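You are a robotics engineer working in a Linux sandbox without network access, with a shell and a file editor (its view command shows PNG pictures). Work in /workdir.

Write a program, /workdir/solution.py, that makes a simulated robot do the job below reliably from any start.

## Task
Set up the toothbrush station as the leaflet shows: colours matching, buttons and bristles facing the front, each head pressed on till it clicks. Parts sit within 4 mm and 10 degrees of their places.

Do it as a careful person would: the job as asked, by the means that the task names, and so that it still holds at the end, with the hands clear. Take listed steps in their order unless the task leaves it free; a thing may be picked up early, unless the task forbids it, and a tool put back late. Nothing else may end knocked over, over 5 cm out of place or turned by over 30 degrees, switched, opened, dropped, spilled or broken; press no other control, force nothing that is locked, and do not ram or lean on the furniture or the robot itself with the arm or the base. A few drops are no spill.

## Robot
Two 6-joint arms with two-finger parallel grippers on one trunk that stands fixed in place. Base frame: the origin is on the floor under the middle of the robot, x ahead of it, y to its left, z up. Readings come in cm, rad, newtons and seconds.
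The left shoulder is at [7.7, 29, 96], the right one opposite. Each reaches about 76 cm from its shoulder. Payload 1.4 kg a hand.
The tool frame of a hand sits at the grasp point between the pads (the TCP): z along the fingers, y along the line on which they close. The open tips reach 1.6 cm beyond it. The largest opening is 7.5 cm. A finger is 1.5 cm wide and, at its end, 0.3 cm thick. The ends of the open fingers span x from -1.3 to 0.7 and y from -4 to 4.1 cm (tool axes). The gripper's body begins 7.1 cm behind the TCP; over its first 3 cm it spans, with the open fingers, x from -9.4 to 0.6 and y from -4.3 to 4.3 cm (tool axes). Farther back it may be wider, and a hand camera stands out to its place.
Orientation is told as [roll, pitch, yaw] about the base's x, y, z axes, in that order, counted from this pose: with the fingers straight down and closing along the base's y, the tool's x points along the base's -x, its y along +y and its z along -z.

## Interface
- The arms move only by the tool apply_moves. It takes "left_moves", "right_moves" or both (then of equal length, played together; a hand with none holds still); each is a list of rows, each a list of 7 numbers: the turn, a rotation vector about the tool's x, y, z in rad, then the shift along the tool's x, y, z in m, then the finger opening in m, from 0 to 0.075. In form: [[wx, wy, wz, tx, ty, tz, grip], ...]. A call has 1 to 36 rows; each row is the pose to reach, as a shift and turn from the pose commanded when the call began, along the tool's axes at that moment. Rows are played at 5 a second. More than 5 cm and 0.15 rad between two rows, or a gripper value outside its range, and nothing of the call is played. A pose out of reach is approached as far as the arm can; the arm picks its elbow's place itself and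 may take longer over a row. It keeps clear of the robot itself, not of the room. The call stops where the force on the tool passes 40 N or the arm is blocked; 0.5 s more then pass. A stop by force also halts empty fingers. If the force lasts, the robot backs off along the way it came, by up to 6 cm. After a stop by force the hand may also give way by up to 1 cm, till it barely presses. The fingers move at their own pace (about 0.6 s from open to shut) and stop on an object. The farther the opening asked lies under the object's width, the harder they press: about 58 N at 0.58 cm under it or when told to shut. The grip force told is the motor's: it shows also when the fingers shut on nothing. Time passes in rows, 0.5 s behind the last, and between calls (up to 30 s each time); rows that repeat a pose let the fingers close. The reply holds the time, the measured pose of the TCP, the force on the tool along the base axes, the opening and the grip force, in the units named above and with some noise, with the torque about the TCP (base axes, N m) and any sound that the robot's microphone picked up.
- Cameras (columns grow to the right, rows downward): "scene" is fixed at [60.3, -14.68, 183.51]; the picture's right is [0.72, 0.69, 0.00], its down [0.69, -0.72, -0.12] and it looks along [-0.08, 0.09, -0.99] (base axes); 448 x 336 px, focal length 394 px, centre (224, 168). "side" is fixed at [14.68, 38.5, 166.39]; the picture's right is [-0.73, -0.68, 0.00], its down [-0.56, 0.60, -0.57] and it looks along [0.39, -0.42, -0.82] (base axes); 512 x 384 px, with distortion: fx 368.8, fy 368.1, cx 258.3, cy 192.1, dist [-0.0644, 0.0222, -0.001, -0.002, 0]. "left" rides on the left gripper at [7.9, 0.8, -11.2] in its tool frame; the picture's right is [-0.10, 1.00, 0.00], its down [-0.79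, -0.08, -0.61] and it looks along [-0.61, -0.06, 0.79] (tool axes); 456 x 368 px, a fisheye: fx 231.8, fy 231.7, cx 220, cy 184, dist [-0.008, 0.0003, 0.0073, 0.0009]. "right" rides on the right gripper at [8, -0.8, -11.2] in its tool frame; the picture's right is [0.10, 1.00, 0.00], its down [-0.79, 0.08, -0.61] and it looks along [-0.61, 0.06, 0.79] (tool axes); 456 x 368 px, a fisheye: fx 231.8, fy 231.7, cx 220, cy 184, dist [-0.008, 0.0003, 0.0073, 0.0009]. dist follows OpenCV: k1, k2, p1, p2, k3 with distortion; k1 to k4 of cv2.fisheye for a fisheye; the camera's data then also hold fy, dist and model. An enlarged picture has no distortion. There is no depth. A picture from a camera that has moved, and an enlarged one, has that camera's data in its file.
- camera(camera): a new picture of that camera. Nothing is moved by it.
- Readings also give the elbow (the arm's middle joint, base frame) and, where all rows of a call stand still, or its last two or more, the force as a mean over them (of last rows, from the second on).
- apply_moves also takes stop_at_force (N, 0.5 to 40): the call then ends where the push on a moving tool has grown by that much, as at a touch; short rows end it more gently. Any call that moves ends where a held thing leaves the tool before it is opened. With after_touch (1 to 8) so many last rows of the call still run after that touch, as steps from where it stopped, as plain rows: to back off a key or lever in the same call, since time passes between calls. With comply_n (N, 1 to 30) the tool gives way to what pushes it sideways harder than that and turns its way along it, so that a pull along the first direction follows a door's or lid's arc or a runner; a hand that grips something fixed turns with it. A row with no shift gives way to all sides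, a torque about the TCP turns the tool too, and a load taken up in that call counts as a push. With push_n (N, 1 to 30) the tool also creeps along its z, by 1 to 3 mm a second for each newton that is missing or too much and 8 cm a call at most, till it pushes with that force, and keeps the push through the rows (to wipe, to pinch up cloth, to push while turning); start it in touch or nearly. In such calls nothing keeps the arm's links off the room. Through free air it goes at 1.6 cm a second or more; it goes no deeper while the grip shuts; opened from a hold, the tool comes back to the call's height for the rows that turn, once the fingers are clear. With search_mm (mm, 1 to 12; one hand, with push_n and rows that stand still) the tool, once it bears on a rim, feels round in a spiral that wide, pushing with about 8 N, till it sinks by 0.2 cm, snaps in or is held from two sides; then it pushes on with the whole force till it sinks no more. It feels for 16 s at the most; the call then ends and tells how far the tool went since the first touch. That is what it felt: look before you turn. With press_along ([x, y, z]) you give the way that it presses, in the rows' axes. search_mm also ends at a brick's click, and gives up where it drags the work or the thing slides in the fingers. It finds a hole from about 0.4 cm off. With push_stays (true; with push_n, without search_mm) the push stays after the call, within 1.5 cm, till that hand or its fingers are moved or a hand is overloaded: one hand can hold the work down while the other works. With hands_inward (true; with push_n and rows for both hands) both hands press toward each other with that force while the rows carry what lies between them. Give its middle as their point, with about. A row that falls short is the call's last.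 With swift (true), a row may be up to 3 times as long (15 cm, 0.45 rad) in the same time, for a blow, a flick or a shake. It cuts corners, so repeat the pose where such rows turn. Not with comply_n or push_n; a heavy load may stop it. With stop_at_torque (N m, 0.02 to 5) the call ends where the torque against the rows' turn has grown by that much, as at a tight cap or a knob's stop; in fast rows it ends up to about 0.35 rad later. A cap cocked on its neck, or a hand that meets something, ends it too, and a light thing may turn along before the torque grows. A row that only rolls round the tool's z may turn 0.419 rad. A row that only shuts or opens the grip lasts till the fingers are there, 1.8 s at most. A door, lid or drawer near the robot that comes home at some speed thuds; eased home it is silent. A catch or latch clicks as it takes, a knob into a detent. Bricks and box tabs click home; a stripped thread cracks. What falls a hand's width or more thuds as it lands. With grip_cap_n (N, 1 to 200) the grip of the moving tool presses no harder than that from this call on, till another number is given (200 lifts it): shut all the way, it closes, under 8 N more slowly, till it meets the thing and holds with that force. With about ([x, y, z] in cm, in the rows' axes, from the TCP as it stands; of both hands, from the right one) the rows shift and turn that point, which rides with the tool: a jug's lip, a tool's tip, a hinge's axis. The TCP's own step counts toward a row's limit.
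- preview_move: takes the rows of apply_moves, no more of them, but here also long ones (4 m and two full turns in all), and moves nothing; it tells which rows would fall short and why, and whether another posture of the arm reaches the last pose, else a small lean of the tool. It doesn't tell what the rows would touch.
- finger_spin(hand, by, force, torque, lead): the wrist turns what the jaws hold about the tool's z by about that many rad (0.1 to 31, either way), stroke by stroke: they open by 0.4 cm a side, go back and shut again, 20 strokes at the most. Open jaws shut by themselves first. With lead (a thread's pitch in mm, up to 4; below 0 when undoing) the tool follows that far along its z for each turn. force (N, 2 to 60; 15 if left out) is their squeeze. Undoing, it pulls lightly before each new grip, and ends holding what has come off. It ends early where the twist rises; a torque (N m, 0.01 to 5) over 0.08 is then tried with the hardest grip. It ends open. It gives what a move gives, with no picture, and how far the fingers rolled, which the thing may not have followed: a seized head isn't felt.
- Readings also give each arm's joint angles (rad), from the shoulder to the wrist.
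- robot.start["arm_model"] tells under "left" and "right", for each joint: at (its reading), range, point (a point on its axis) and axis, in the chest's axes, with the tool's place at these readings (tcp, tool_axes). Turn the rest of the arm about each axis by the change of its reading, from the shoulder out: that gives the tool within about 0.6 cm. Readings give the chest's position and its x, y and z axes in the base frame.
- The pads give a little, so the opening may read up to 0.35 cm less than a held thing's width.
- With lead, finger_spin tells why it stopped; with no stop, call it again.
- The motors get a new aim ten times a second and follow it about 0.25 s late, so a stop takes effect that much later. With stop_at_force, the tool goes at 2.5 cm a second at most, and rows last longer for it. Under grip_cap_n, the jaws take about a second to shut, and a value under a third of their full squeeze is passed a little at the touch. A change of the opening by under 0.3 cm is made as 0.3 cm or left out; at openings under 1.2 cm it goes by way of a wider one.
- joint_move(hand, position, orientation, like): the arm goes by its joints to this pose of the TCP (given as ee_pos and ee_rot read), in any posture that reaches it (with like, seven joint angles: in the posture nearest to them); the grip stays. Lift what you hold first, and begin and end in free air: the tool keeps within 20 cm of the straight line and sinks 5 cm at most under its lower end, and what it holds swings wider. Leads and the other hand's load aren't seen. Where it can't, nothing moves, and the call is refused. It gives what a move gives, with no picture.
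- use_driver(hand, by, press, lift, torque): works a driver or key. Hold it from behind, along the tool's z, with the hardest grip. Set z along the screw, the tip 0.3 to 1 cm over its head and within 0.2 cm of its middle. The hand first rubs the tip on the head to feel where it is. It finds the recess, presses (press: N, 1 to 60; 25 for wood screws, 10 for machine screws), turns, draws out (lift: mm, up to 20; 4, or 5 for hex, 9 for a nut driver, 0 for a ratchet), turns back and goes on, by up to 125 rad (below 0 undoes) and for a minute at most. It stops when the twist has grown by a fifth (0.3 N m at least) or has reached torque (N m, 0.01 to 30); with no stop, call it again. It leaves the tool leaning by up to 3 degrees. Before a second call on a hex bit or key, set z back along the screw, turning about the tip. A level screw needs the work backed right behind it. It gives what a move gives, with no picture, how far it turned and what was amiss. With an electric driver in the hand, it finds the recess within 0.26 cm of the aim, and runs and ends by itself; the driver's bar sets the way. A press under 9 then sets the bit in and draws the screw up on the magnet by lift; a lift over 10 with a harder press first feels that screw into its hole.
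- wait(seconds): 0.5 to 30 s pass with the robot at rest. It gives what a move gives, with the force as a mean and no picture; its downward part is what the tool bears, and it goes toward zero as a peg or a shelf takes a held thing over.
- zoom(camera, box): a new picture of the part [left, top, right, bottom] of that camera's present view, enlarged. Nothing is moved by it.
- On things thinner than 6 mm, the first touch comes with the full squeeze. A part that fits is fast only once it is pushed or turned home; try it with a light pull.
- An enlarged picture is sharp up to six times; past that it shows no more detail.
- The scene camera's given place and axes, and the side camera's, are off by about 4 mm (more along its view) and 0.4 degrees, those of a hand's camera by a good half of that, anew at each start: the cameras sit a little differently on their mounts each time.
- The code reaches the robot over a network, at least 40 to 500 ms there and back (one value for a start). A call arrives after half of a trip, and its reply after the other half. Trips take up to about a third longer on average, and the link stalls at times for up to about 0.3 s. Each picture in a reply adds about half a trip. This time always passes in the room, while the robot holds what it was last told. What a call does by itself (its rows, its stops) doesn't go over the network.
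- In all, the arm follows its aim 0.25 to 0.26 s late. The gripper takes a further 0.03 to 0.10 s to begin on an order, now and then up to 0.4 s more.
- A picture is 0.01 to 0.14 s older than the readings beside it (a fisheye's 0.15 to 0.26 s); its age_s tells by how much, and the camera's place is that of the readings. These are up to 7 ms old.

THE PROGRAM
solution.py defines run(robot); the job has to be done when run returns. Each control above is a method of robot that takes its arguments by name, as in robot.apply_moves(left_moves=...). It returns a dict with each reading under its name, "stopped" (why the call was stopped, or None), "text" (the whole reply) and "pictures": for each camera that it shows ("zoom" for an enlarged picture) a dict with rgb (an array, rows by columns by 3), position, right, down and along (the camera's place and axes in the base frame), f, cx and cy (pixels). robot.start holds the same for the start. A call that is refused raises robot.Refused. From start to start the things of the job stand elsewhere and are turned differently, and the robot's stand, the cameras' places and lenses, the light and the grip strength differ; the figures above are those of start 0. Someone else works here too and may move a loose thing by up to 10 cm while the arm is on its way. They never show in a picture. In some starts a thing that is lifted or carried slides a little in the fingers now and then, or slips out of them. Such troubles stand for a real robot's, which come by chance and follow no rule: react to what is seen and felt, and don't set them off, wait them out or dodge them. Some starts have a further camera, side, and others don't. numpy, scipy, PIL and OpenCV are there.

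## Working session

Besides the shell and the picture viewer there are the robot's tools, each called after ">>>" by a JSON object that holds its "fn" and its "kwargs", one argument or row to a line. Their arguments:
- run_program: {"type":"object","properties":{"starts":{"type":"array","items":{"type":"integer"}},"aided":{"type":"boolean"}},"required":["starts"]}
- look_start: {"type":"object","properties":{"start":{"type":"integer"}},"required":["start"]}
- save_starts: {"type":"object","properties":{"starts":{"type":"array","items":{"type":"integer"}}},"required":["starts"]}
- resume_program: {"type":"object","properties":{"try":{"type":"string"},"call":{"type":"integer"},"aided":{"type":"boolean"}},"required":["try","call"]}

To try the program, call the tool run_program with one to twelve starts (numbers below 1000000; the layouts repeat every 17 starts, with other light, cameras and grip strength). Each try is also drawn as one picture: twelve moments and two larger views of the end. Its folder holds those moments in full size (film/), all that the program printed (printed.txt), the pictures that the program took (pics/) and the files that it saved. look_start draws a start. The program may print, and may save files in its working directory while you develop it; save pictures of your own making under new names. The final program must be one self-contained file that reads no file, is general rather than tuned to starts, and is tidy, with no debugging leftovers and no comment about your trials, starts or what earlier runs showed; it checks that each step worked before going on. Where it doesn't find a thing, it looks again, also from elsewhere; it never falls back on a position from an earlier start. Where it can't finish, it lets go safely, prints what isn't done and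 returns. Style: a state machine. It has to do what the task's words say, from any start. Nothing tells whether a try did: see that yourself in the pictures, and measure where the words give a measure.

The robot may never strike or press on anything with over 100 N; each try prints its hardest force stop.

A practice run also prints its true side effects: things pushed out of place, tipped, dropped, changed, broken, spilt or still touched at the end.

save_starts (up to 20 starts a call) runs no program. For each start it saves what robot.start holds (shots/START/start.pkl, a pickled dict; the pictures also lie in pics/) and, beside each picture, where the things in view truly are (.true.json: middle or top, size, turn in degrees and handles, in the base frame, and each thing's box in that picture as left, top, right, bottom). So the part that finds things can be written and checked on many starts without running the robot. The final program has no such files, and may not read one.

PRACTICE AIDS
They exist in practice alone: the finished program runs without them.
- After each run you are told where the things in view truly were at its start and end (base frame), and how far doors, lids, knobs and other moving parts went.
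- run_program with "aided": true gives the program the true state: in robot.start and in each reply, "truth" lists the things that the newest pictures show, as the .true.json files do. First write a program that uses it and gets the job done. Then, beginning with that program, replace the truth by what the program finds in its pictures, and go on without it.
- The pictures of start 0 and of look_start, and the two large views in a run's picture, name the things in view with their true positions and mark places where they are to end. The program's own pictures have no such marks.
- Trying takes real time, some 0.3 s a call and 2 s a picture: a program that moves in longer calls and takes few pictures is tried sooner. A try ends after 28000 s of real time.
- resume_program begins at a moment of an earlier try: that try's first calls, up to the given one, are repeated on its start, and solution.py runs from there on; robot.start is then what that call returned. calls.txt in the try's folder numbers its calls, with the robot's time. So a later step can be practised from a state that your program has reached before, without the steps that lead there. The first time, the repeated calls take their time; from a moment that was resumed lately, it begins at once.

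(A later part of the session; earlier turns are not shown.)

View /workdir/tmp/a.png

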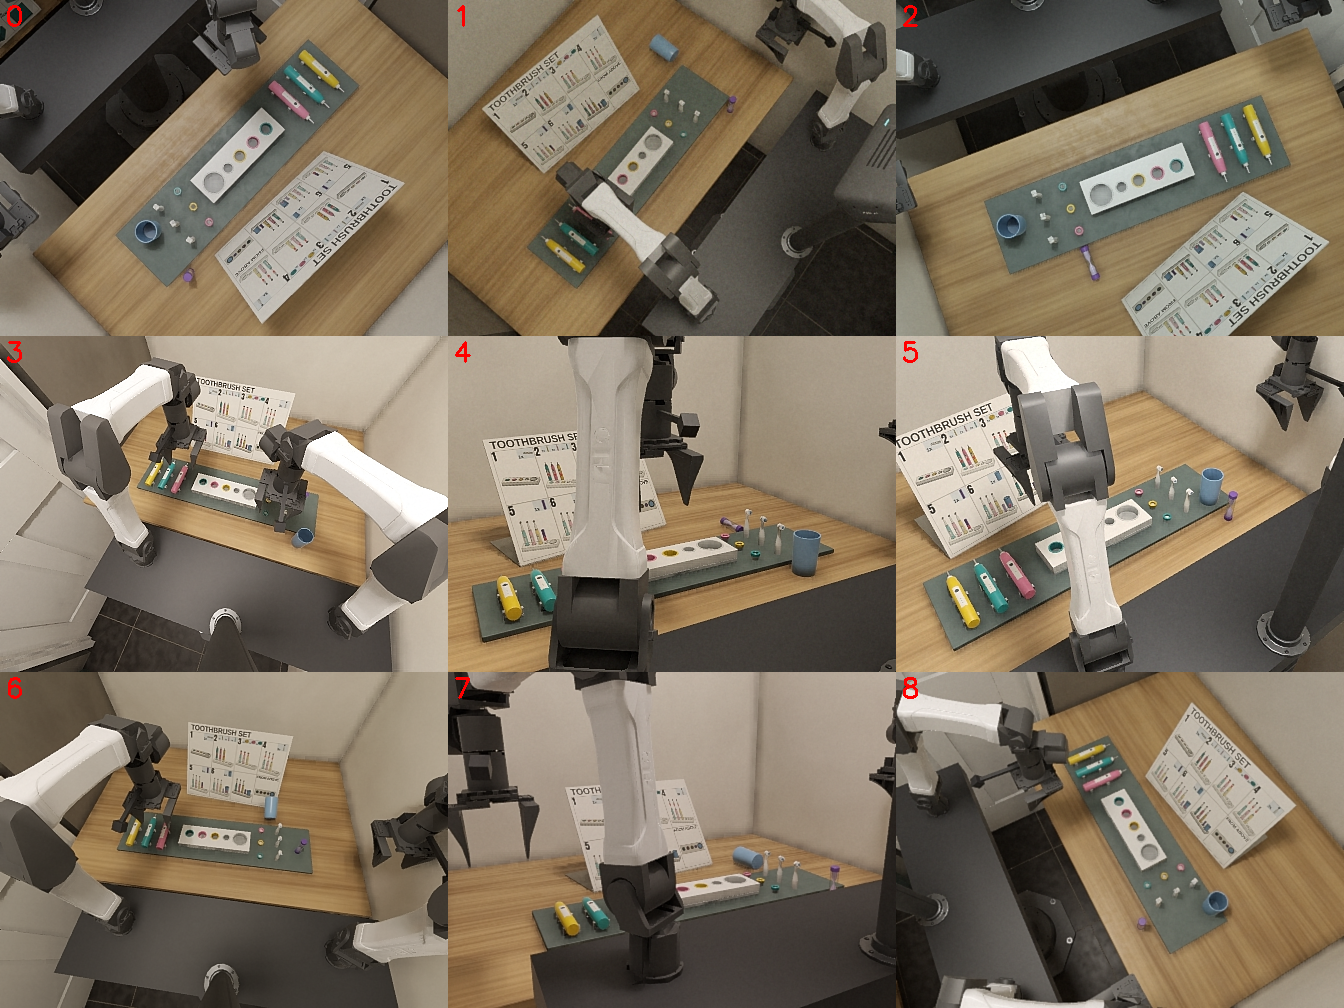

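View /workdir/tmp/b.png

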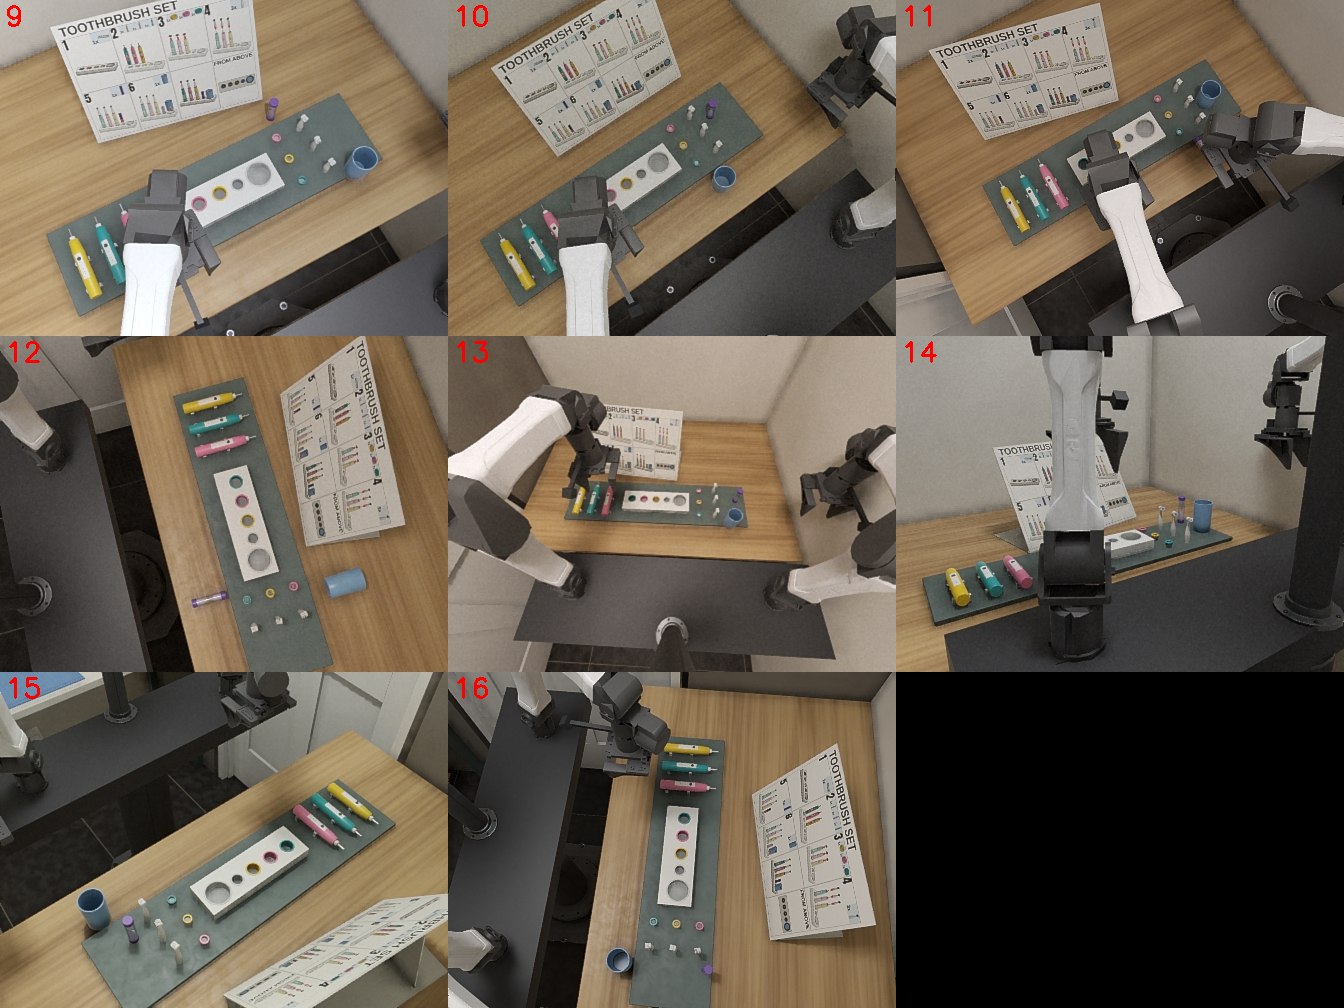

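```bash
cd /workdir; python3 -c "
import cv2, numpy as np, json, pickle, glob
for i in range(17):
    s=pickle.load(open(f'shots/{i}/start.pkl','rb'))
    print('==',i,list(s['pictures']), s['left_ee_pos'],s['right_ee_pos'],s['chest position'], s['pictures']['scene']['position'], s['pictures']['scene']['f'], s['pictures']['scene'].get('model'))
    seen=set()
    for f in glob.glob(f'shots/{i}/pics/*.true.json'):
      for t in json.load(open(f))['things']:
        key=(t['name'],tuple(t.get('centre',[])))
        if key in seen: continue
        seen.add(key)
        if t['name'] in ('sand timer','rinsing beaker','toothbrush station','toothbrush board') or 'size' not in t or t['name'] not in ('toothbrush handle','name ring','brush head'):
          t.pop('box',None); print('   ',*t.values())
"
```

```text
== 0 ['scene', 'right', 'left', 'side'] [31.12, 12.14, 97.92] [25.69, -46.55, 101.91] [-0.0, -0.0, 95.99] [ 60.3  -14.68 183.51] 393.8 None
    sand timer [64.8, -32.9, 78.3] [2.2, 2.2, 8.6] -176.0 0 [74.0, 82.6]
    rinsing beaker [49.3, -31.9, 79.6] [5.6, 5.6, 8.8] -19.0 0 [75.2, 84.0]
    toothbrush station [52.0, -1.0, 76.7] [28.0, 8.8, 3.1] -90.0 0 [75.2, 78.3]
    toothbrush board [53.0, -1.0, 75.4] [78.0, 20.0, 2.8] -90.0 0 [74.0, 76.8]
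== 1 ['scene', 'right', 'left', 'side'] [35.63, 26.18, 97.84] [28.41, -42.0, 97.73] [0.01, -0.0, 96.0] [ 12.16  34.55 214.58] 461.6 None
    sand timer [35.4, -26.5, 78.3] [2.2, 2.2, 8.6] 125.0 0 [74.0, 82.6]
    rinsing beaker [65.9, -30.4, 76.7] [5.6, 5.6, 8.8] 87.0 89 [73.5, 79.9]
    toothbrush station [47.0, 9.0, 76.7] [28.0, 8.8, 3.1] -90.0 0 [75.2, 78.3]
    toothbrush board [48.0, 9.0, 75.4] [78.0, 20.0, 2.8] -90.0 0 [74.0, 76.8]
== 2 ['scene', 'right', 'left', 'side'] [22.28, 50.37, 97.8] [28.9, -41.5, 97.63] [-0.0, 0.0, 95.99] [ 53.3    1.36 190.95] 449.7 None
    sand timer [62.6, -9.9, 75.1] [2.2, 2.2, 8.6] 91.0 90 [73.8, 76.4]
    rinsing beaker [46.9, -24.1, 79.6] [5.6, 5.6, 8.8] 69.0 0 [75.2, 84.0]
    bathroom door [0.0, 76.9, 99.9] [[-27.2, 84.9, 97.8]] turns [0.0, 0.0, -1.0] [39.2, 79.3, 100.0] 0.0 [0.0, 100.0]
== 3 ['scene', 'right', 'left', 'side'] [34.17, 26.46, 99.97] [27.04, -4.65, 97.86] [-0.01, 0.01, 96.0] [  1.42   1.86 148.44] 195.0 None
    sand timer [45.8, -17.1, 79.5] [2.2, 2.2, 8.6] 89.0 0 [75.2, 83.8]
    rinsing beaker [29.4, -19.1, 78.4] [5.6, 5.6, 8.8] -91.0 0 [74.0, 82.8]
    toothbrush station [42.0, 14.0, 76.7] [28.0, 8.8, 3.1] -90.0 0 [75.2, 78.3]
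    toothbrush board [43.0, 14.0, 75.4] [78.0, 20.0, 2.8] -90.0 0 [74.0, 76.8]
    toothbrush leaflet [73.0, 17.8, 87.3] [42.0, 19.3, 26.5] -89.0 0 [74.0, 100.5]
== 4 ['scene', 'right', 'left', 'side'] [31.5, 11.54, 97.86] [25.83, -46.14, 97.82] [0.02, -0.01, 96.01] [-25.62  39.67 116.34] 443.0 None
    sand timer [68.0, -27.9, 75.1] [2.2, 2.2, 8.6] 89.0 90 [73.8, 76.4]
    rinsing beaker [38.8, -26.3, 78.4] [5.6, 5.6, 8.8] 46.0 0 [74.0, 82.8]
    toothbrush station [52.0, -1.0, 76.7] [28.0, 8.8, 3.1] -90.0 0 [75.2, 78.3]
    toothbrush board [53.0, -1.0, 75.4] [78.0, 20.0, 2.8] -90.0 0 [74.0, 76.8]
== 5 ['scene', 'right', 'left', 'side'] [34.18, 21.72, 102.75] [28.92, -41.35, 97.79] [-0.0, -0.0, 96.0] [-22.61  47.39 153.28] 437.7 None
    sand timer [29.3, -24.0, 78.3] [2.2, 2.2, 8.6] 11.0 0 [74.0, 82.6]
    rinsing beaker [36.8, -23.9, 79.6] [5.6, 5.6, 8.8] 150.0 0 [75.2, 84.0]
    toothbrush station [42.0, 9.0, 76.7] [28.0, 8.8, 3.1] -90.0 0 [75.2, 78.3]
    toothbrush board [43.0, 9.0, 75.4] [78.0, 20.0, 2.8] -90.0 0 [74.0, 76.8]
    toothbrush leaflet [69.9, 21.3, 87.3] [42.0, 19.3, 26.5] -80.0 0 [74.0, 100.5]
== 6 ['scene', 'right', 'left', 'side'] [31.48, 24.06, 101.12] [28.79, -41.53, 97.8] [-0.01, -0.01, 96.0] [  2.     0.85 148.78] 204.2 None
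    sand timer [41.5, -24.4, 79.5] [2.2, 2.2, 8.6] -146.0 0 [75.2, 83.8]
    rinsing beaker [59.9, -13.0, 78.4] [5.6, 5.6, 8.8] -173.0 58 [73.6, 83.2]
    toothbrush station [42.0, 9.0, 76.7] [28.0, 8.8, 3.1] -90.0 0 [75.2, 78.3]
    toothbrush board [43.0, 9.0, 75.4] [78.0, 20.0, 2.8] -90.0 0 [74.0, 76.8]
== 7 ['scene', 'right', 'left', 'side'] [26.39, 45.98, 97.67] [25.71, -46.4, 97.88] [-0.0, 0.0, 96.0] [-36.57  48.36 113.36] 415.5 None
    sand timer [34.2, -31.4, 78.3] [2.2, 2.2, 8.6] -40.0 0 [74.0, 82.6]
    rinsing beaker [66.8, -29.3, 76.7] [5.6, 5.6, 8.8] -84.0 89 [73.1, 80.3]
    bathroom door [0.0, 66.9, 99.9] [[-27.2, 74.9, 97.8]] turns [0.0, 0.0, -1.0] [39.2, 69.3, 100.0] 0.0 [0.0, 100.0]
== 8 ['scene', 'right', 'left', 'side'] [31.1, 12.33, 97.87] [25.88, -46.15, 102.44] [0.01, 0.03, 96.01] [ 32.29 -40.1  178.15] 341.3 None
    sand timer [44.5, -29.0, 78.3] [2.2, 2.2, 8.6] 19.0 0 [74.0, 82.6]
    rinsing beaker [65.6, -34.2, 79.6] [5.6, 5.6, 8.8] 5.0 0 [75.2, 84.0]
    toothbrush station [57.0, -1.0, 76.7] [28.0, 8.8, 3.1] -90.0 0 [75.2, 78.3]
    toothbrush board [58.0, -1.0, 75.4] [78.0, 20.0, 2.8] -90.0 0 [74.0, 76.8]
== 9 ['scene', 'right', 'left', 'side'] [30.95, 13.15, 97.86] [26.2, -45.92, 97.83] [-0.0, 0.02, 95.98] [ 21.56  11.71 178.52] 461.6 None
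    sand timer [60.3, -21.7, 78.3] [2.2, 2.2, 8.6] -4.0 0 [74.0, 82.6]
    rinsing beaker [38.6, -32.1, 79.6] [5.6, 5.6, 8.8] 14.0 0 [75.2, 84.0]
    toothbrush station [47.0, -1.0, 76.7] [28.0, 8.8, 3.1] -90.0 0 [75.2, 78.3]
    toothbrush board [48.0, -1.0, 75.4] [78.0, 20.0, 2.8] -90.0 0 [74.0, 76.8]
== 10 ['scene', 'right', 'left', 'side'] [29.49, 15.8, 97.86] [27.14, -44.06, 97.57] [-0.0, 0.01, 96.01] [ 20.54   9.53 181.31] 410.5 None
    sand timer [51.1, -26.0, 79.5] [2.2, 2.2, 8.6] 61.0 0 [75.2, 83.8]
    rinsing beaker [33.7, -16.7, 78.4] [5.6, 5.6, 8.8] 9.0 0 [74.0, 82.8]
    toothbrush station [47.0, 4.0, 76.7] [28.0, 8.8, 3.1] -90.0 0 [75.2, 78.3]
    toothbrush board [48.0, 4.0, 75.4] [78.0, 20.0, 2.8] -90.0 0 [74.0, 76.8]
== 11 ['scene', 'right', 'left', 'side'] [32.71, 22.43, 97.85] [27.04, -3.5, 97.94] [-0.0, -0.02, 96.01] [ 29.07  26.48 176.13] 350.2 None
    sand timer [38.7, -8.3, 75.1] [2.2, 2.2, 8.6] -90.0 90 [73.8, 76.4]
    rinsing beaker [51.4, -16.6, 79.6] [5.6, 5.6, 8.8] -103.0 0 [75.2, 84.0]
    toothbrush station [52.0, 14.0, 76.7] [28.0, 8.8, 3.1] -90.0 0 [75.2, 78.3]
    toothbrush board [53.0, 14.0, 75.4] [78.0, 20.0, 2.8] -90.0 0 [74.0, 76.8]
== 12 ['scene', 'right', 'left', 'side'] [24.01, 48.44, 102.44] [27.89, -43.77, 97.77] [-0.0, -0.0, 96.0] [ 38.14 -10.41 187.28] 436.5 None
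    sand timer [33.0, -11.8, 75.1] [2.2, 2.2, 8.6] -91.0 90 [73.9, 76.3]
    rinsing beaker [66.2, -17.2, 76.7] [5.6, 5.6, 8.8] -91.0 89 [72.7, 80.7]
    bathroom door [0.0, 71.9, 99.9] [[-27.2, 79.9, 97.8]] turns [0.0, 0.0, -1.0] [39.2, 74.3, 100.0] 0.0 [0.0, 100.0]
== 13 ['scene', 'right', 'left', 'side'] [32.0, 23.17, 101.87] [28.9, -41.85, 97.61] [0.0, 0.0, 95.99] [  1.96   0.34 148.69] 190.0 None
    sand timer [45.1, -25.7, 79.5] [2.2, 2.2, 8.6] -46.0 0 [75.2, 83.8]
    rinsing beaker [34.0, -22.2, 79.6] [5.6, 5.6, 8.8] -36.0 0 [75.2, 84.0]
    toothbrush station [42.0, 9.0, 76.7] [28.0, 8.8, 3.1] -90.0 0 [75.2, 78.3]
    toothbrush board [43.0, 9.0, 75.4] [78.0, 20.0, 2.8] -90.0 0 [74.0, 76.8]
    toothbrush leaflet [67.1, 20.6, 87.3] [42.0, 19.3, 26.5] -95.0 0 [74.0, 100.5]
== 14 ['scene', 'right', 'left', 'side'] [30.65, 13.28, 101.53] [26.9, -44.28, 97.61] [-0.01, 0.01, 95.99] [-28.89  46.   114.19] 374.4 None
    sand timer [55.5, -30.6, 79.5] [2.2, 2.2, 8.6] 45.0 0 [75.2, 83.8]
    rinsing beaker [46.8, -31.1, 79.6] [5.6, 5.6, 8.8] -179.0 0 [75.2, 84.0]
    toothbrush station [47.0, 4.0, 76.7] [28.0, 8.8, 3.1] -90.0 0 [75.2, 78.3]
    toothbrush board [48.0, 4.0, 75.4] [78.0, 20.0, 2.8] -90.0 0 [74.0, 76.8]
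== 15 ['scene', 'right', 'left', 'side'] [30.62, 13.66, 100.39] [25.81, -46.45, 97.74] [-0.02, 0.01, 96.01] [ 93.9  -42.08 165.88] 461.6 None
    sand timer [49.2, -30.7, 79.5] [2.2, 2.2, 8.6] -98.0 0 [75.2, 83.8]
    rinsing beaker [40.1, -34.1, 78.4] [5.6, 5.6, 8.8] 12.0 0 [74.0, 82.8]
    toothbrush station [52.0, -1.0, 76.7] [28.0, 8.8, 3.1] -90.0 0 [75.2, 78.3]
    toothbrush board [53.0, -1.0, 75.4] [78.0, 20.0, 2.8] -90.0 0 [74.0, 76.8]
== 16 ['scene', 'right', 'left', 'side'] [29.89, 14.88, 97.86] [25.69, -46.23, 97.71] [0.01, -0.02, 96.01] [ 48.31 -33.   180.28] 394.1 None
    sand timer [56.4, -30.2, 79.5] [2.2, 2.2, 8.6] 16.0 0 [75.2, 83.8]
    rinsing beaker [34.9, -30.0, 78.4] [5.6, 5.6, 8.8] 74.0 0 [74.0, 82.8]
    toothbrush station [47.0, -1.0, 76.7] [28.0, 8.8, 3.1] -90.0 0 [75.2, 78.3]
    toothbrush board [48.0, -1.0, 75.4] [78.0, 20.0, 2.8] -90.0 0 [74.0, 76.8]
```

>>> {"fn": "look_start", "kwargs": {
  "start": 12
}}

```text
t: 0.0
left_ee_pos: [24.01, 48.44, 102.44]
left_ee_rot: [0.007, 0.002, 0.009]
left_force: [-0.3, 0.0, -0.2]
left_torque: [0.0, -0.01, 0.02]
left_opening: 7.51
left_grasp_force: 0.0
left_joint angles: [-0.686, 0.079, 0.0, 1.567, 1.492, 1.578, -0.677]
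left_elbow: [9.21, 32.61, 122.28]
right_ee_pos: [27.89, -43.77, 97.77]
right_ee_rot: [-0.003, 0.008, -0.01]
right_force: [0.1, -0.4, -0.2]
right_torque: [0.03, -0.01, -0.03]
right_opening: 7.51
right_grasp_force: 0.1
right_joint angles: [-0.48, 0.099, 0.0, 1.731, 1.318, 1.578, -0.469]
right_elbow: [10.1, -32.11, 122.32]
chest position: [-0.0, -0.0, 96.0]
chest axes: [[1.0, 0.0, 0.0], [0.0, 1.0, 0.0], [0.0, 0.0, 1.0]]
pictures: runs/002_start12/pics/000_scene.png, runs/002_start12/pics/000_right.png, runs/002_start12/pics/000_left.png, runs/002_start12/pics/000_side.png
```

```bash
cd /workdir; cat > solution.py <<'E'
import numpy as np
def run(robot):
    print([m for m in dir(robot) if not m.startswith('_')])
    import sys; print(sys.version)
    for cam,b in [('scene',[40,0,270,150]),('scene',[45,10,160,95]),('scene',[145,0,260,85]),('scene',[70,70,185,150]),('scene',[160,50,275,130]),
      ('scene',[60,205,140,305]),('scene',[265,100,345,190]),('scene',[180,150,290,230]),('scene',[320,130,395,190]),('scene',[240,85,315,141])]:
        r=robot.zoom(camera=cam,box=b)
        p=r['pictures']['zoom']
        print(b,{k:(v if k!='rgb' else v.shape) for k,v in p.items()}, r.get('t'))
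    print(r['text'])
E
```

```text
(no output)
```

>>> {"fn": "run_program", "kwargs": {
  "starts": [9]
}}

```text
start 9: the program ran to its end; ended at 4 s after 10 calls; force stops 0; side effects: none; picture: runs/003_start9/film.png
truly, at the start (base frame, cm): toothbrush handle middle [48.0, 26.4, 77.0], turned -90.0 degrees; name ring middle [42.0, -19.5, 76.5], turned -90.0 degrees; toothbrush handle middle [48.0, 20.2, 77.0], turned -90.0 degrees; name ring middle [54.0, -19.5, 76.5], turned -90.0 degrees; toothbrush handle middle [48.0, 32.6, 77.0], turned -90.0 degrees; name ring middle [48.0, -19.5, 76.5], turned -90.0 degrees; sand timer middle [60.3, -21.7, 78.3], turned -4.0 degrees; rinsing beaker middle [38.6, -32.1, 79.6], turned 14.0 degrees; brush head middle [53.8, -26.0, 78.9], turned -80.0 degrees; brush head middle [47.8, -26.0, 78.9], turned -98.0 degrees; brush head middle [41.8, -26.0, 78.9], turned -86.0 degrees; toothbrush station middle [47.0, -1.0, 76.7], turned -90.0 degrees; toothbrush board middle [48.0, -1.0, 75.4], turned -90.0 degrees
truly, at the end (base frame, cm): toothbrush handle middle [48.0, 26.4, 77.0], turned -90.0 degrees; name ring middle [42.0, -19.5, 76.5], turned -90.0 degrees; toothbrush handle middle [48.0, 20.2, 77.0], turned -90.0 degrees; name ring middle [54.0, -19.5, 76.5], turned -90.0 degrees; toothbrush handle middle [48.0, 32.6, 77.0], turned -90.0 degrees; name ring middle [48.0, -19.5, 76.5], turned -90.0 degrees; sand timer middle [60.3, -21.7, 78.3], turned -4.0 degrees; rinsing beaker middle [38.6, -32.1, 79.6], turned 14.0 degrees; brush head middle [53.8, -26.0, 78.9], turned -80.0 degrees; brush head middle [47.8, -26.0, 78.9], turned -98.0 degrees; brush head middle [41.8,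 -26.0, 78.9], turned -86.0 degrees; toothbrush station middle [47.0, -1.0, 76.7], turned -90.0 degrees; toothbrush board middle [48.0, -1.0, 75.4], turned -90.0 degrees
0.4647, -0.8855,  0.    ]), 'down': array([-0.837 ,  0.4393, -0.3263]), 'along': array([ 0.2889, -0.1516, -0.9453]), 'f': 1798.1, 'cx': 697.3, 'cy': 617.9, 'age_s': 0.105, 'rgb': (336, 448, 3)} None
[145, 0, 260, 85] {'position': array([ 21.56,  11.71, 178.52]), 'right': array([-0.4647, -0.8855,  0.    ]), 'down': array([-0.837 ,  0.4393, -0.3263]), 'along': array([ 0.2889, -0.1516, -0.9453]), 'f': 1798.1, 'cx': 307.8, 'cy': 654.5, 'age_s': 0.091, 'rgb': (336, 448, 3)} None
[70, 70, 185, 150] {'position': array([ 21.56,  11.71, 178.52]), 'right': array([-0.4647, -0.8855,  0.    ]), 'down': array([-0.837 ,  0.4393, -0.3263]), 'along': array([ 0.2889, -0.1516, -0.9453]), 'f': 1798.1, 'cx': 599.9, 'cy': 393.9, 'age_s': 0.096, 'rgb': (336, 448, 3)} None
[160, 50, 275, 130] {'position': array([ 21.56,  11.71, 178.52]), 'right': array([-0.4647, -0.8855,  0.    ]), 'down': array([-0.837 ,  0.4393, -0.3263]), 'along': array([ 0.2889, -0.1516, -0.9453]), 'f': 1798.1, 'cx': 249.3, 'cy': 471.9, 'age_s': 0.115, 'rgb': (336, 448, 3)} None
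[60, 205, 140, 305] {'position': array([ 21.56,  11.71, 178.52]), 'right': array([-0.4647, -0.8855,  0.    ]), 'down': array([-0.837 ,  0.4393, -0.3263]), 'along': array([ 0.2889, -0.1516, -0.9453]), 'f': 1550.9, 'cx': 640.6, 'cy': -124.3, 'age_s': 0.1, 'rgb': (336, 448, 3)} None
[265, 100, 345, 190] {'position': array([ 21.56,  11.71, 178.52]), 'right': array([-0.4647, -0.8855,  0.    ]), 'down': array([-0.837 ,  0.4393, -0.3263]), 'along': array([ 0.2889, -0.1516, -0.9453]), 'f': 1723.2, 'cx': -78.4, 'cy': 253.9, 'age_s': 0.096, 'rgb': (336, 448, 3)} None
[180, 150, 290, 230] {'position': array([ 21.56,  11.71, 178.52]), 'right': array([-0.4647, -0.8855,  0.    ]), 'down': array([-0.837 ,  0.4393, -0.3263]), 'along': array([ 0.2889, -0.1516, -0.9453]), 'f': 1879.9, 'cx': 179.2, 'cy': 78.4, 'age_s': 0.114, 'rgb': (336, 448, 3)} None
[320, 130, 395, 190] {'position': array([ 21.56,  11.71, 178.52]), 'right': array([-0.4647, -0.8855,  0.    ]), 'down': array([-0.837 ,  0.4393, -0.3263]), 'along': array([ 0.2889, -0.1516, -0.9453]), 'f': 2584.8, 'cx': -523.6, 'cy': 212.8, 'age_s': 0.096, 'rgb': (336, 448, 3)} None
[240, 85, 315, 141] {'position': array([ 21.56,  11.71, 178.52]), 'right': array([-0.4647, -0.8855,  0.    ]), 'down': array([-0.837 ,  0.4393, -0.3263]), 'along': array([ 0.2889, -0.1516, -0.9453]), 'f': 2757.1, 'cx': -95.6, 'cy': 496.5, 'age_s': 0.115, 'rgb': (336, 448, 3)} None
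5.97 times; it has an f, cx and cy of its own
```

```bash
cd /workdir; head -c 900 runs/003_start9/printed.txt; ls runs/003_start9 runs/003_start9/pics; cat runs/003_start9/calls.txt
cat > mont.py <<'E'
import sys,cv2,numpy as np,os
def mont(files,out,cols=3,scale=1.0,label=True):
    ims=[cv2.imread(f) if isinstance(f,str) else f for f in files]
    h=max(i.shape[0] for i in ims);w=max(i.shape[1] for i in ims)
    T=[]
    for f,i in zip(files,ims):
        t=np.zeros((h,w,3),np.uint8);t[:i.shape[0],:i.shape[1]]=i
        t=cv2.resize(t,None,fx=scale,fy=scale,interpolation=cv2.INTER_CUBIC if scale>1 else cv2.INTER_AREA)
        if label and isinstance(f,str): cv2.putText(t,os.path.basename(f)[:-4],(3,14),0,0.5,(0,0,255),1)
        T.append(t)
    while len(T)%cols:T.append(T[0]*0)
    cv2.imwrite(out,np.vstack([np.hstack(T[r:r+cols]) for r in range(0,len(T),cols)]))
if __name__=='__main__':
    mont(sys.argv[4:],sys.argv[1],int(sys.argv[2]),float(sys.argv[3]))
E
Z=(runs/003_start9/pics/*zoom*.png); python3 mont.py tmp/a.png 2 1.6 ${Z[@]:1:4}; python3 mont.py tmp/b.png 3 1.1 ${Z[@]:5:5}
```

```text
['Refused', 'start']
3.13.15 (main, Aug  5 2026, 12:25:43) [GCC 15.3.0]
[40, 0, 270, 150] {'position': array([ 21.56,  11.71, 178.52]), 'right': array([-0.4647, -0.8855,  0.    ]), 'down': array([-0.837 ,  0.4393, -0.3263]), 'along': array([ 0.2889, -0.1516, -0.9453]), 'f': 899.1, 'cx': 358.4, 'cy': 327.2, 'age_s': 0.11, 'rgb': (336, 448, 3)} None
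[45, 10, 160, 95] {'position': array([ 21.56,  11.71, 178.52]), 'right': array([-0.4647, -0.8855,  0.    ]), 'down': array([-0.837 ,  0.4393, -0.3263]), 'along': array([ 0.2889, -0.1516, -0.9453]), 'f': 1798.1, 'cx': 697.3, 'cy': 617.9, 'age_s': 0.105, 'rgb': (336, 448, 3)} None
[145, 0, 260, 85] {'position': array([ 21.56,  11.71, 178.52]), 'right': array([-0.4647, -0.8855,  0.    ]), 'down': array([-0.837 ,  0.4393, -0.3263]), 'along': array([ 0.2889, -0.1516, -0.9453]), 'f': 1798.1, 'cx': 307.8, 'cy': 654.5, 'age_s': 0.091, 'rgb': (336, 448,runs/003_start9:
calls.txt
film
film.png
pics
printed.txt
solution.py

runs/003_start9/pics:
000_left.json
000_left.png
000_right.json
000_right.png
000_scene.json
000_scene.png
000_side.json
000_side.png
001_zoom.json
001_zoom.png
002_zoom.json
002_zoom.png
003_zoom.json
003_zoom.png
004_zoom.json
004_zoom.png
005_zoom.json
005_zoom.png
006_zoom.json
006_zoom.png
007_zoom.json
007_zoom.png
008_zoom.json
008_zoom.png
009_zoom.json
009_zoom.png
010_zoom.json
010_zoom.png
1 0.2 s zoom
2 0.6 s zoom
3 1.0 s zoom
4 1.5 s zoom
5 1.9 s zoom
6 2.3 s zoom
7 2.7 s zoom
8 3.2 s zoom
9 3.6 s zoom
10 4.0 s zoom
```

View /workdir/tmp/a.png

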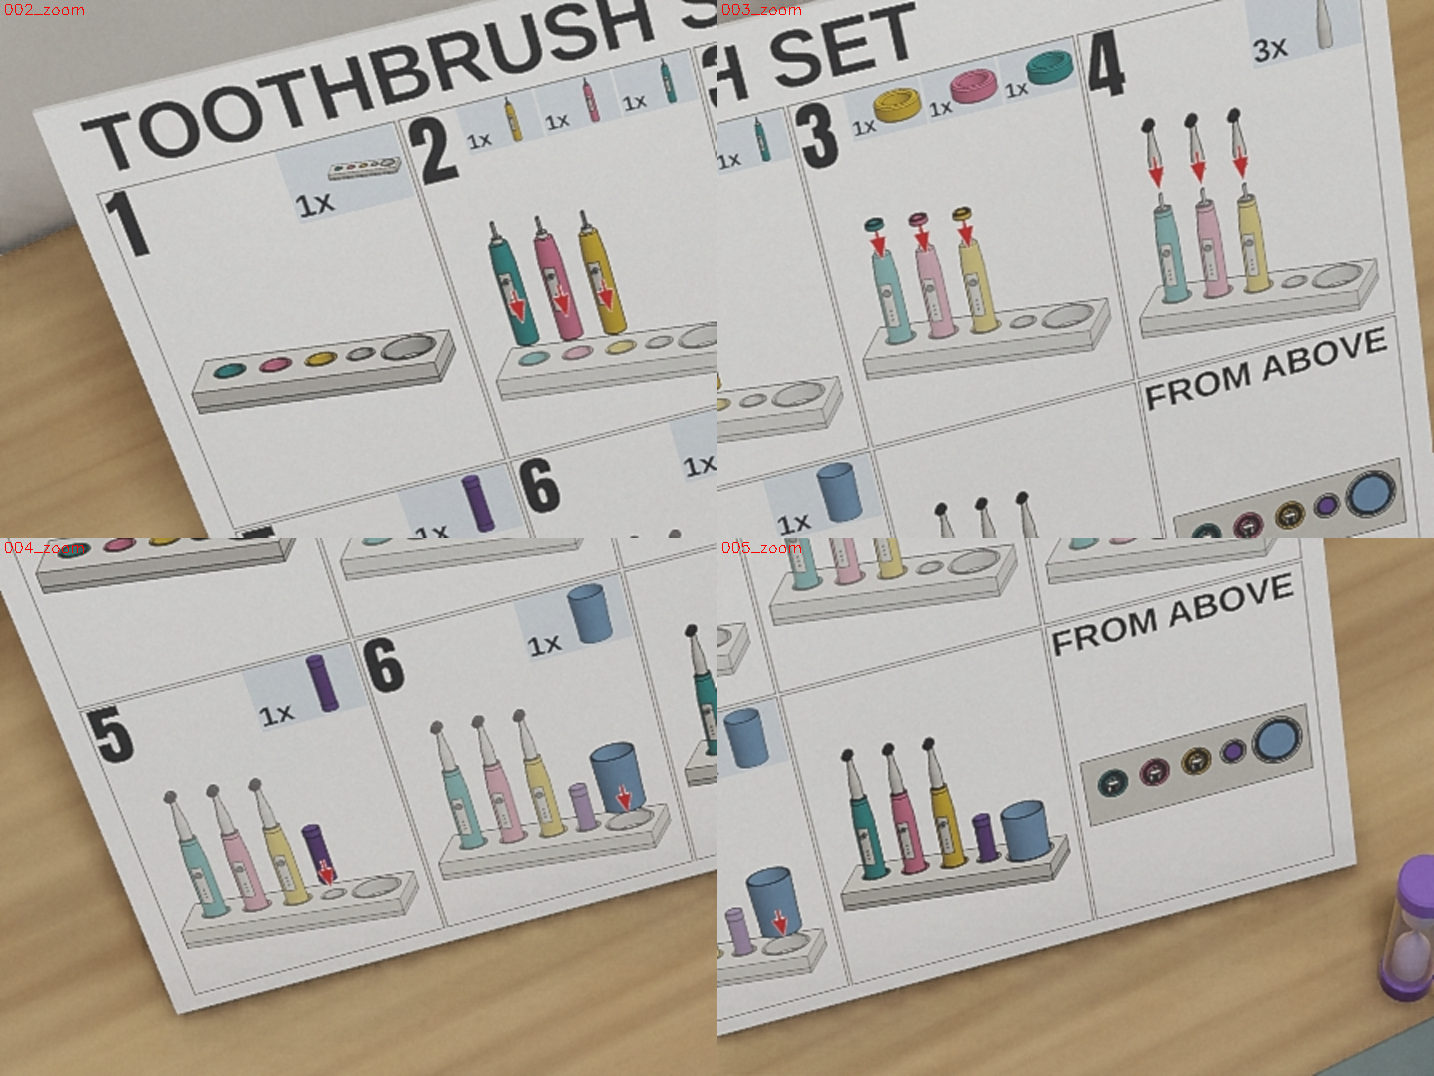

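View /workdir/tmp/b.png

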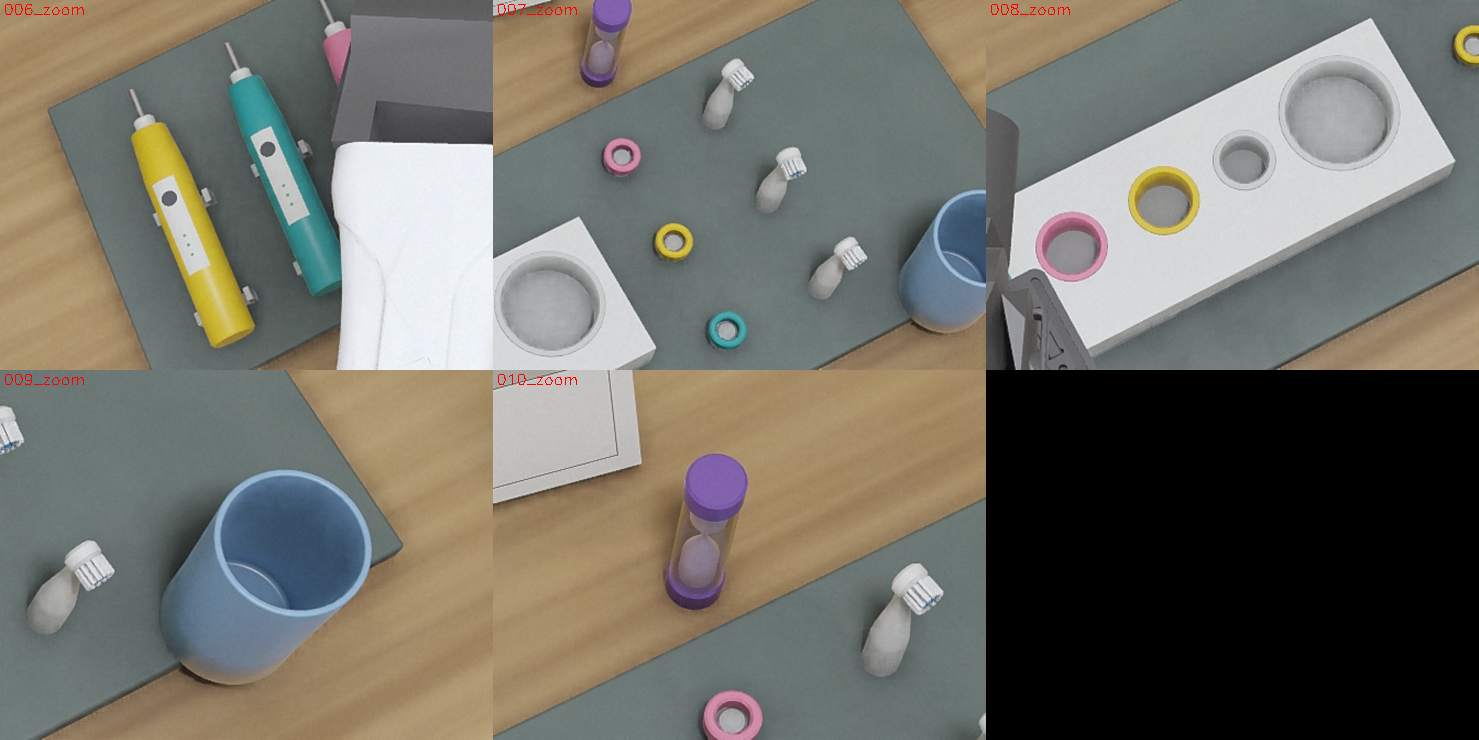

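```bash
cd /workdir; cat > solution.py <<'E'
import numpy as np, time
from scipy.spatial.transform import Rotation as Rot
R0=np.diag([-1.,1,-1])
def pose(r,h): return np.array(r[h+'_ee_pos']), Rot.from_euler('xyz',r[h+'_ee_rot']).as_matrix()@R0
def run(robot):
    cmd={h:pose(robot.start,h) for h in ('left','right')}
    def go(h,p,R,g=0.075,hold=0,**kw):
        p0,Rr=cmd[h]; p=np.array(p,float)
        w=Rot.from_matrix(Rr.T@R).as_rotvec(); t=Rr.T@(p-p0)/100
        n=int(max(1,np.ceil(np.linalg.norm(t)/0.03),np.ceil(np.linalg.norm(w)/0.12)))
        rows=[list(w*k/n)+list(t*k/n)+[g] for k in range(1,n+1)]; rows+=[rows[-1]]*hold
        t0=time.time()
        r=robot.apply_moves(**{h+'_moves':rows},**kw)
        cmd[h]=(p,R); q,Q=pose(r,h)
        print(h,'cmd',p,'err',np.round(q-p,2),np.round(np.degrees(Rot.from_matrix(Q@R.T).as_rotvec()),1),'F',r[h+'_force'],'t',r['t'],list(r['pictures']),round(time.time()-t0,1),r['stopped'])
        return r
    def ori(pitch,yaw=0): return Rot.from_euler('xyz',[0,-np.radians(pitch),np.radians(yaw)]).as_matrix()@R0
    r=go('left',[42,4,95],ori(0)); print(r['text']); print([k for k in r])
    r=go('left',[42,4,88],ori(0))
    for d in [0.1,0.2,0.3,0.5,0.7,1.0,0.9,0.7,0.5,0.2,0]:
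        go('left',[42+d,4+d,88],ori(0))
    print(robot.preview_move(left_moves=[[0,0,0,0,0,0,0.075]])['text'])
    print(robot.preview_move(left_moves=[[0,0,0,-0.5,0,0,0.075]])['text'])
    r=robot.camera(camera='left'); print(r['text'])
    r=robot.zoom(camera='left',box=[120,100,320,260]); print(r['text']); print({k:v for k,v in r['pictures']['zoom'].items() if k!='rgb'})
    r=robot.zoom(camera='left',box=[320,100,420,180]); print(r['text']); print({k:v for k,v in r['pictures']['zoom'].items() if k!='rgb'})
    r=go('left',[42,4,95],ori(0))
    r=go('right',[42,-20,95],ori(50,90))
    r=robot.camera(camera='right')
    r=robot.zoom(camera='right',box=[140,100,300,260])
    r=robot.wait(seconds=0.5); print(r['text'])
    r=robot.joint_move(hand='left',position=[42,10,95],orientation=[0,-0.7,0]); print(r['text'])
    r=robot.camera(camera='right')
E
```

```text
(no output)
```

>>> {"fn": "run_program", "kwargs": {
  "starts": [9]
}}

```text
start 9: the program ran to its end; ended at 25 s after 25 calls; force stops 0; side effects: none; picture: runs/004_start9/film.png
truly, at the start (base frame, cm): toothbrush handle middle [48.0, 26.4, 77.0], turned -90.0 degrees; name ring middle [42.0, -19.5, 76.5], turned -90.0 degrees; toothbrush handle middle [48.0, 20.2, 77.0], turned -90.0 degrees; name ring middle [54.0, -19.5, 76.5], turned -90.0 degrees; toothbrush handle middle [48.0, 32.6, 77.0], turned -90.0 degrees; name ring middle [48.0, -19.5, 76.5], turned -90.0 degrees; sand timer middle [60.3, -21.7, 78.3], turned -4.0 degrees; rinsing beaker middle [38.6, -32.1, 79.6], turned 14.0 degrees; brush head middle [53.8, -26.0, 78.9], turned -80.0 degrees; brush head middle [47.8, -26.0, 78.9], turned -98.0 degrees; brush head middle [41.8, -26.0, 78.9], turned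 -86.0 degrees; toothbrush station middle [47.0, -1.0, 76.7], turned -90.0 degrees; toothbrush board middle [48.0, -1.0, 75.4], turned -90.0 degrees
truly, at the end (base frame, cm): toothbrush handle middle [48.0, 26.4, 77.0], turned -90.0 degrees; name ring middle [42.0, -19.5, 76.5], turned -90.0 degrees; toothbrush handle middle [48.0, 20.2, 77.0], turned -90.0 degrees; name ring middle [54.0, -19.5, 76.5], turned -90.0 degrees; toothbrush handle middle [48.0, 32.6, 77.0], turned -90.0 degrees; name ring middle [48.0, -19.5, 76.5], turned -90.0 degrees; sand timer middle [60.3, -21.7, 78.3], turned -4.0 degrees; rinsing beaker middle [38.6, -32.1, 79.6], turned 14.0 degrees; brush head middle [53.8, -26.0, 78.9], turned -80.0 degrees; brush head middle [47.8, -26.0, 78.9], turned -98.0 degrees; brush head middle [41.8, -26.0, 78.9], turned -86.0 degrees; toothbrush station middle [47.0, -1.0, 76.7], turned -90.0 degrees; toothbrush board middle [48.0, -1.0, 75.4], turned -90.0 degrees; toothbrush leaflet middle [78.9, -3.5, 87.3], turned -101.0 degrees
, -1.1, -0.1] t 13.0 [] 0.4 None
left cmd [42.  4. 88.] err [-1.61  1.42  0.08] [ 0.4 -0.  -0.3] F [3.0, -2.3, 0.1] t 14.0 [] 0.4 None
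every row is in reach
left hand would fall short: row 1 (row 1: joint 4 at its end (1 is at the shoulder); short by 44.4 cm and 0.0 rad; no clear posture reaches the last pose from here)
taken
2.03 times; it has an f, cx and cy of its own
{'position': array([32.42,  6.1 , 99.34]), 'right': array([0.1011, 0.9949, 0.0068]), 'down': array([ 0.7872, -0.0841,  0.6109]), 'along': array([ 0.6083, -0.0564, -0.7917]), 'f': 469.8, 'cx': 227.8, 'cy': 237.8, 'age_s': 0.187}
2.48 times; it has an f, cx and cy of its own
{'position': array([32.42,  6.1 , 99.34]), 'right': array([0.1011, 0.9949, 0.0068]), 'down': array([ 0.7872, -0.0841,  0.6109]), 'along': array([ 0.6083, -0.0564, -0.7917]), 'f': 574.6, 'cx': -265.3, 'cy': 384.5, 'age_s': 0.206}
left cmd [42.  4. 95.] err [-1.2   1.11  0.23] [-0.8 -1.9 -0.3] F [-2.2, 2.1, -1.0] t 17.2 [] 0.6 None
right cmd [ 42. -20.  95.] err [-0.09 -0.17 -0.16] [-1.1  0.4 -1.2] F [-2.0, -0.4, -0.5] t 21.0 [] 2.1 None
t: 23.2
left_ee_pos: [40.75, 5.15, 95.32]
left_ee_rot: [-0.012, -0.028, -0.005]
left_force: [-1.7, 2.0, -0.7]
left_mean force: [-2.24, 1.59, -1.06]
left_torque: [-0.02, -0.05, -0.06]
left_opening: 7.49
left_grasp_force: 0.0
left_joint angles: [0.567, 0.798, 0.0, 0.812, 1.499, 1.576, 0.562]
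left_elbow: [23.59, 18.79, 114.4]
right_ee_pos: [41.88, -20.0, 94.9]
right_ee_rot: [0.002, -0.86, 1.564]
right_force: [-2.0, 0.4, -0.8]
right_mean force: [-1.98, 0.48, -0.64]
right_torque: [-0.04, -0.03, -0.01]
right_opening: 7.49
right_grasp_force: 0.1
right_joint angles: [0.007, 0.342, 0.0, 1.642, 1.14, 0.71, -1.548]
right_elbow: [16.9, -29.89, 120.91]
chest position: [-0.0, 0.02, 95.98]
chest axes: [[1.0, 0.0, 0.0], [0.0, 1.0, 0.0], [0.0, 0.0, 1.0]]
t: 24.9
left_ee_pos: [41.28, 10.2, 94.45]
left_ee_rot: [0.012, -0.656, -0.009]
left_force: [1.1, -1.5, 0.3]
left_torque: [-0.01, 0.05, 0.01]
left_opening: 7.49
left_grasp_force: 0.0
left_joint angles: [0.607, 0.164, 0.0, 1.864, 0.553, 1.932, 0.499]
left_elbow: [11.21, 26.44, 121.99]
right_ee_pos: [41.89, -20.01, 94.9]
right_ee_rot: [0.002, -0.86, 1.562]
right_force: [-1.8, 0.2, 0.0]
right_torque: [0.01, 0.0, 0.01]
right_opening: 7.49
right_grasp_force: 0.1
right_joint angles: [0.007, 0.344, 0.0, 1.642, 1.141, 0.71, -1.55]
right_elbow: [16.9, -29.89, 120.91]
chest position: [-0.0, 0.02, 95.98]
chest axes: [[1.0, 0.0, 0.0], [0.0, 1.0, 0.0], [0.0, 0.0, 1.0]]
```

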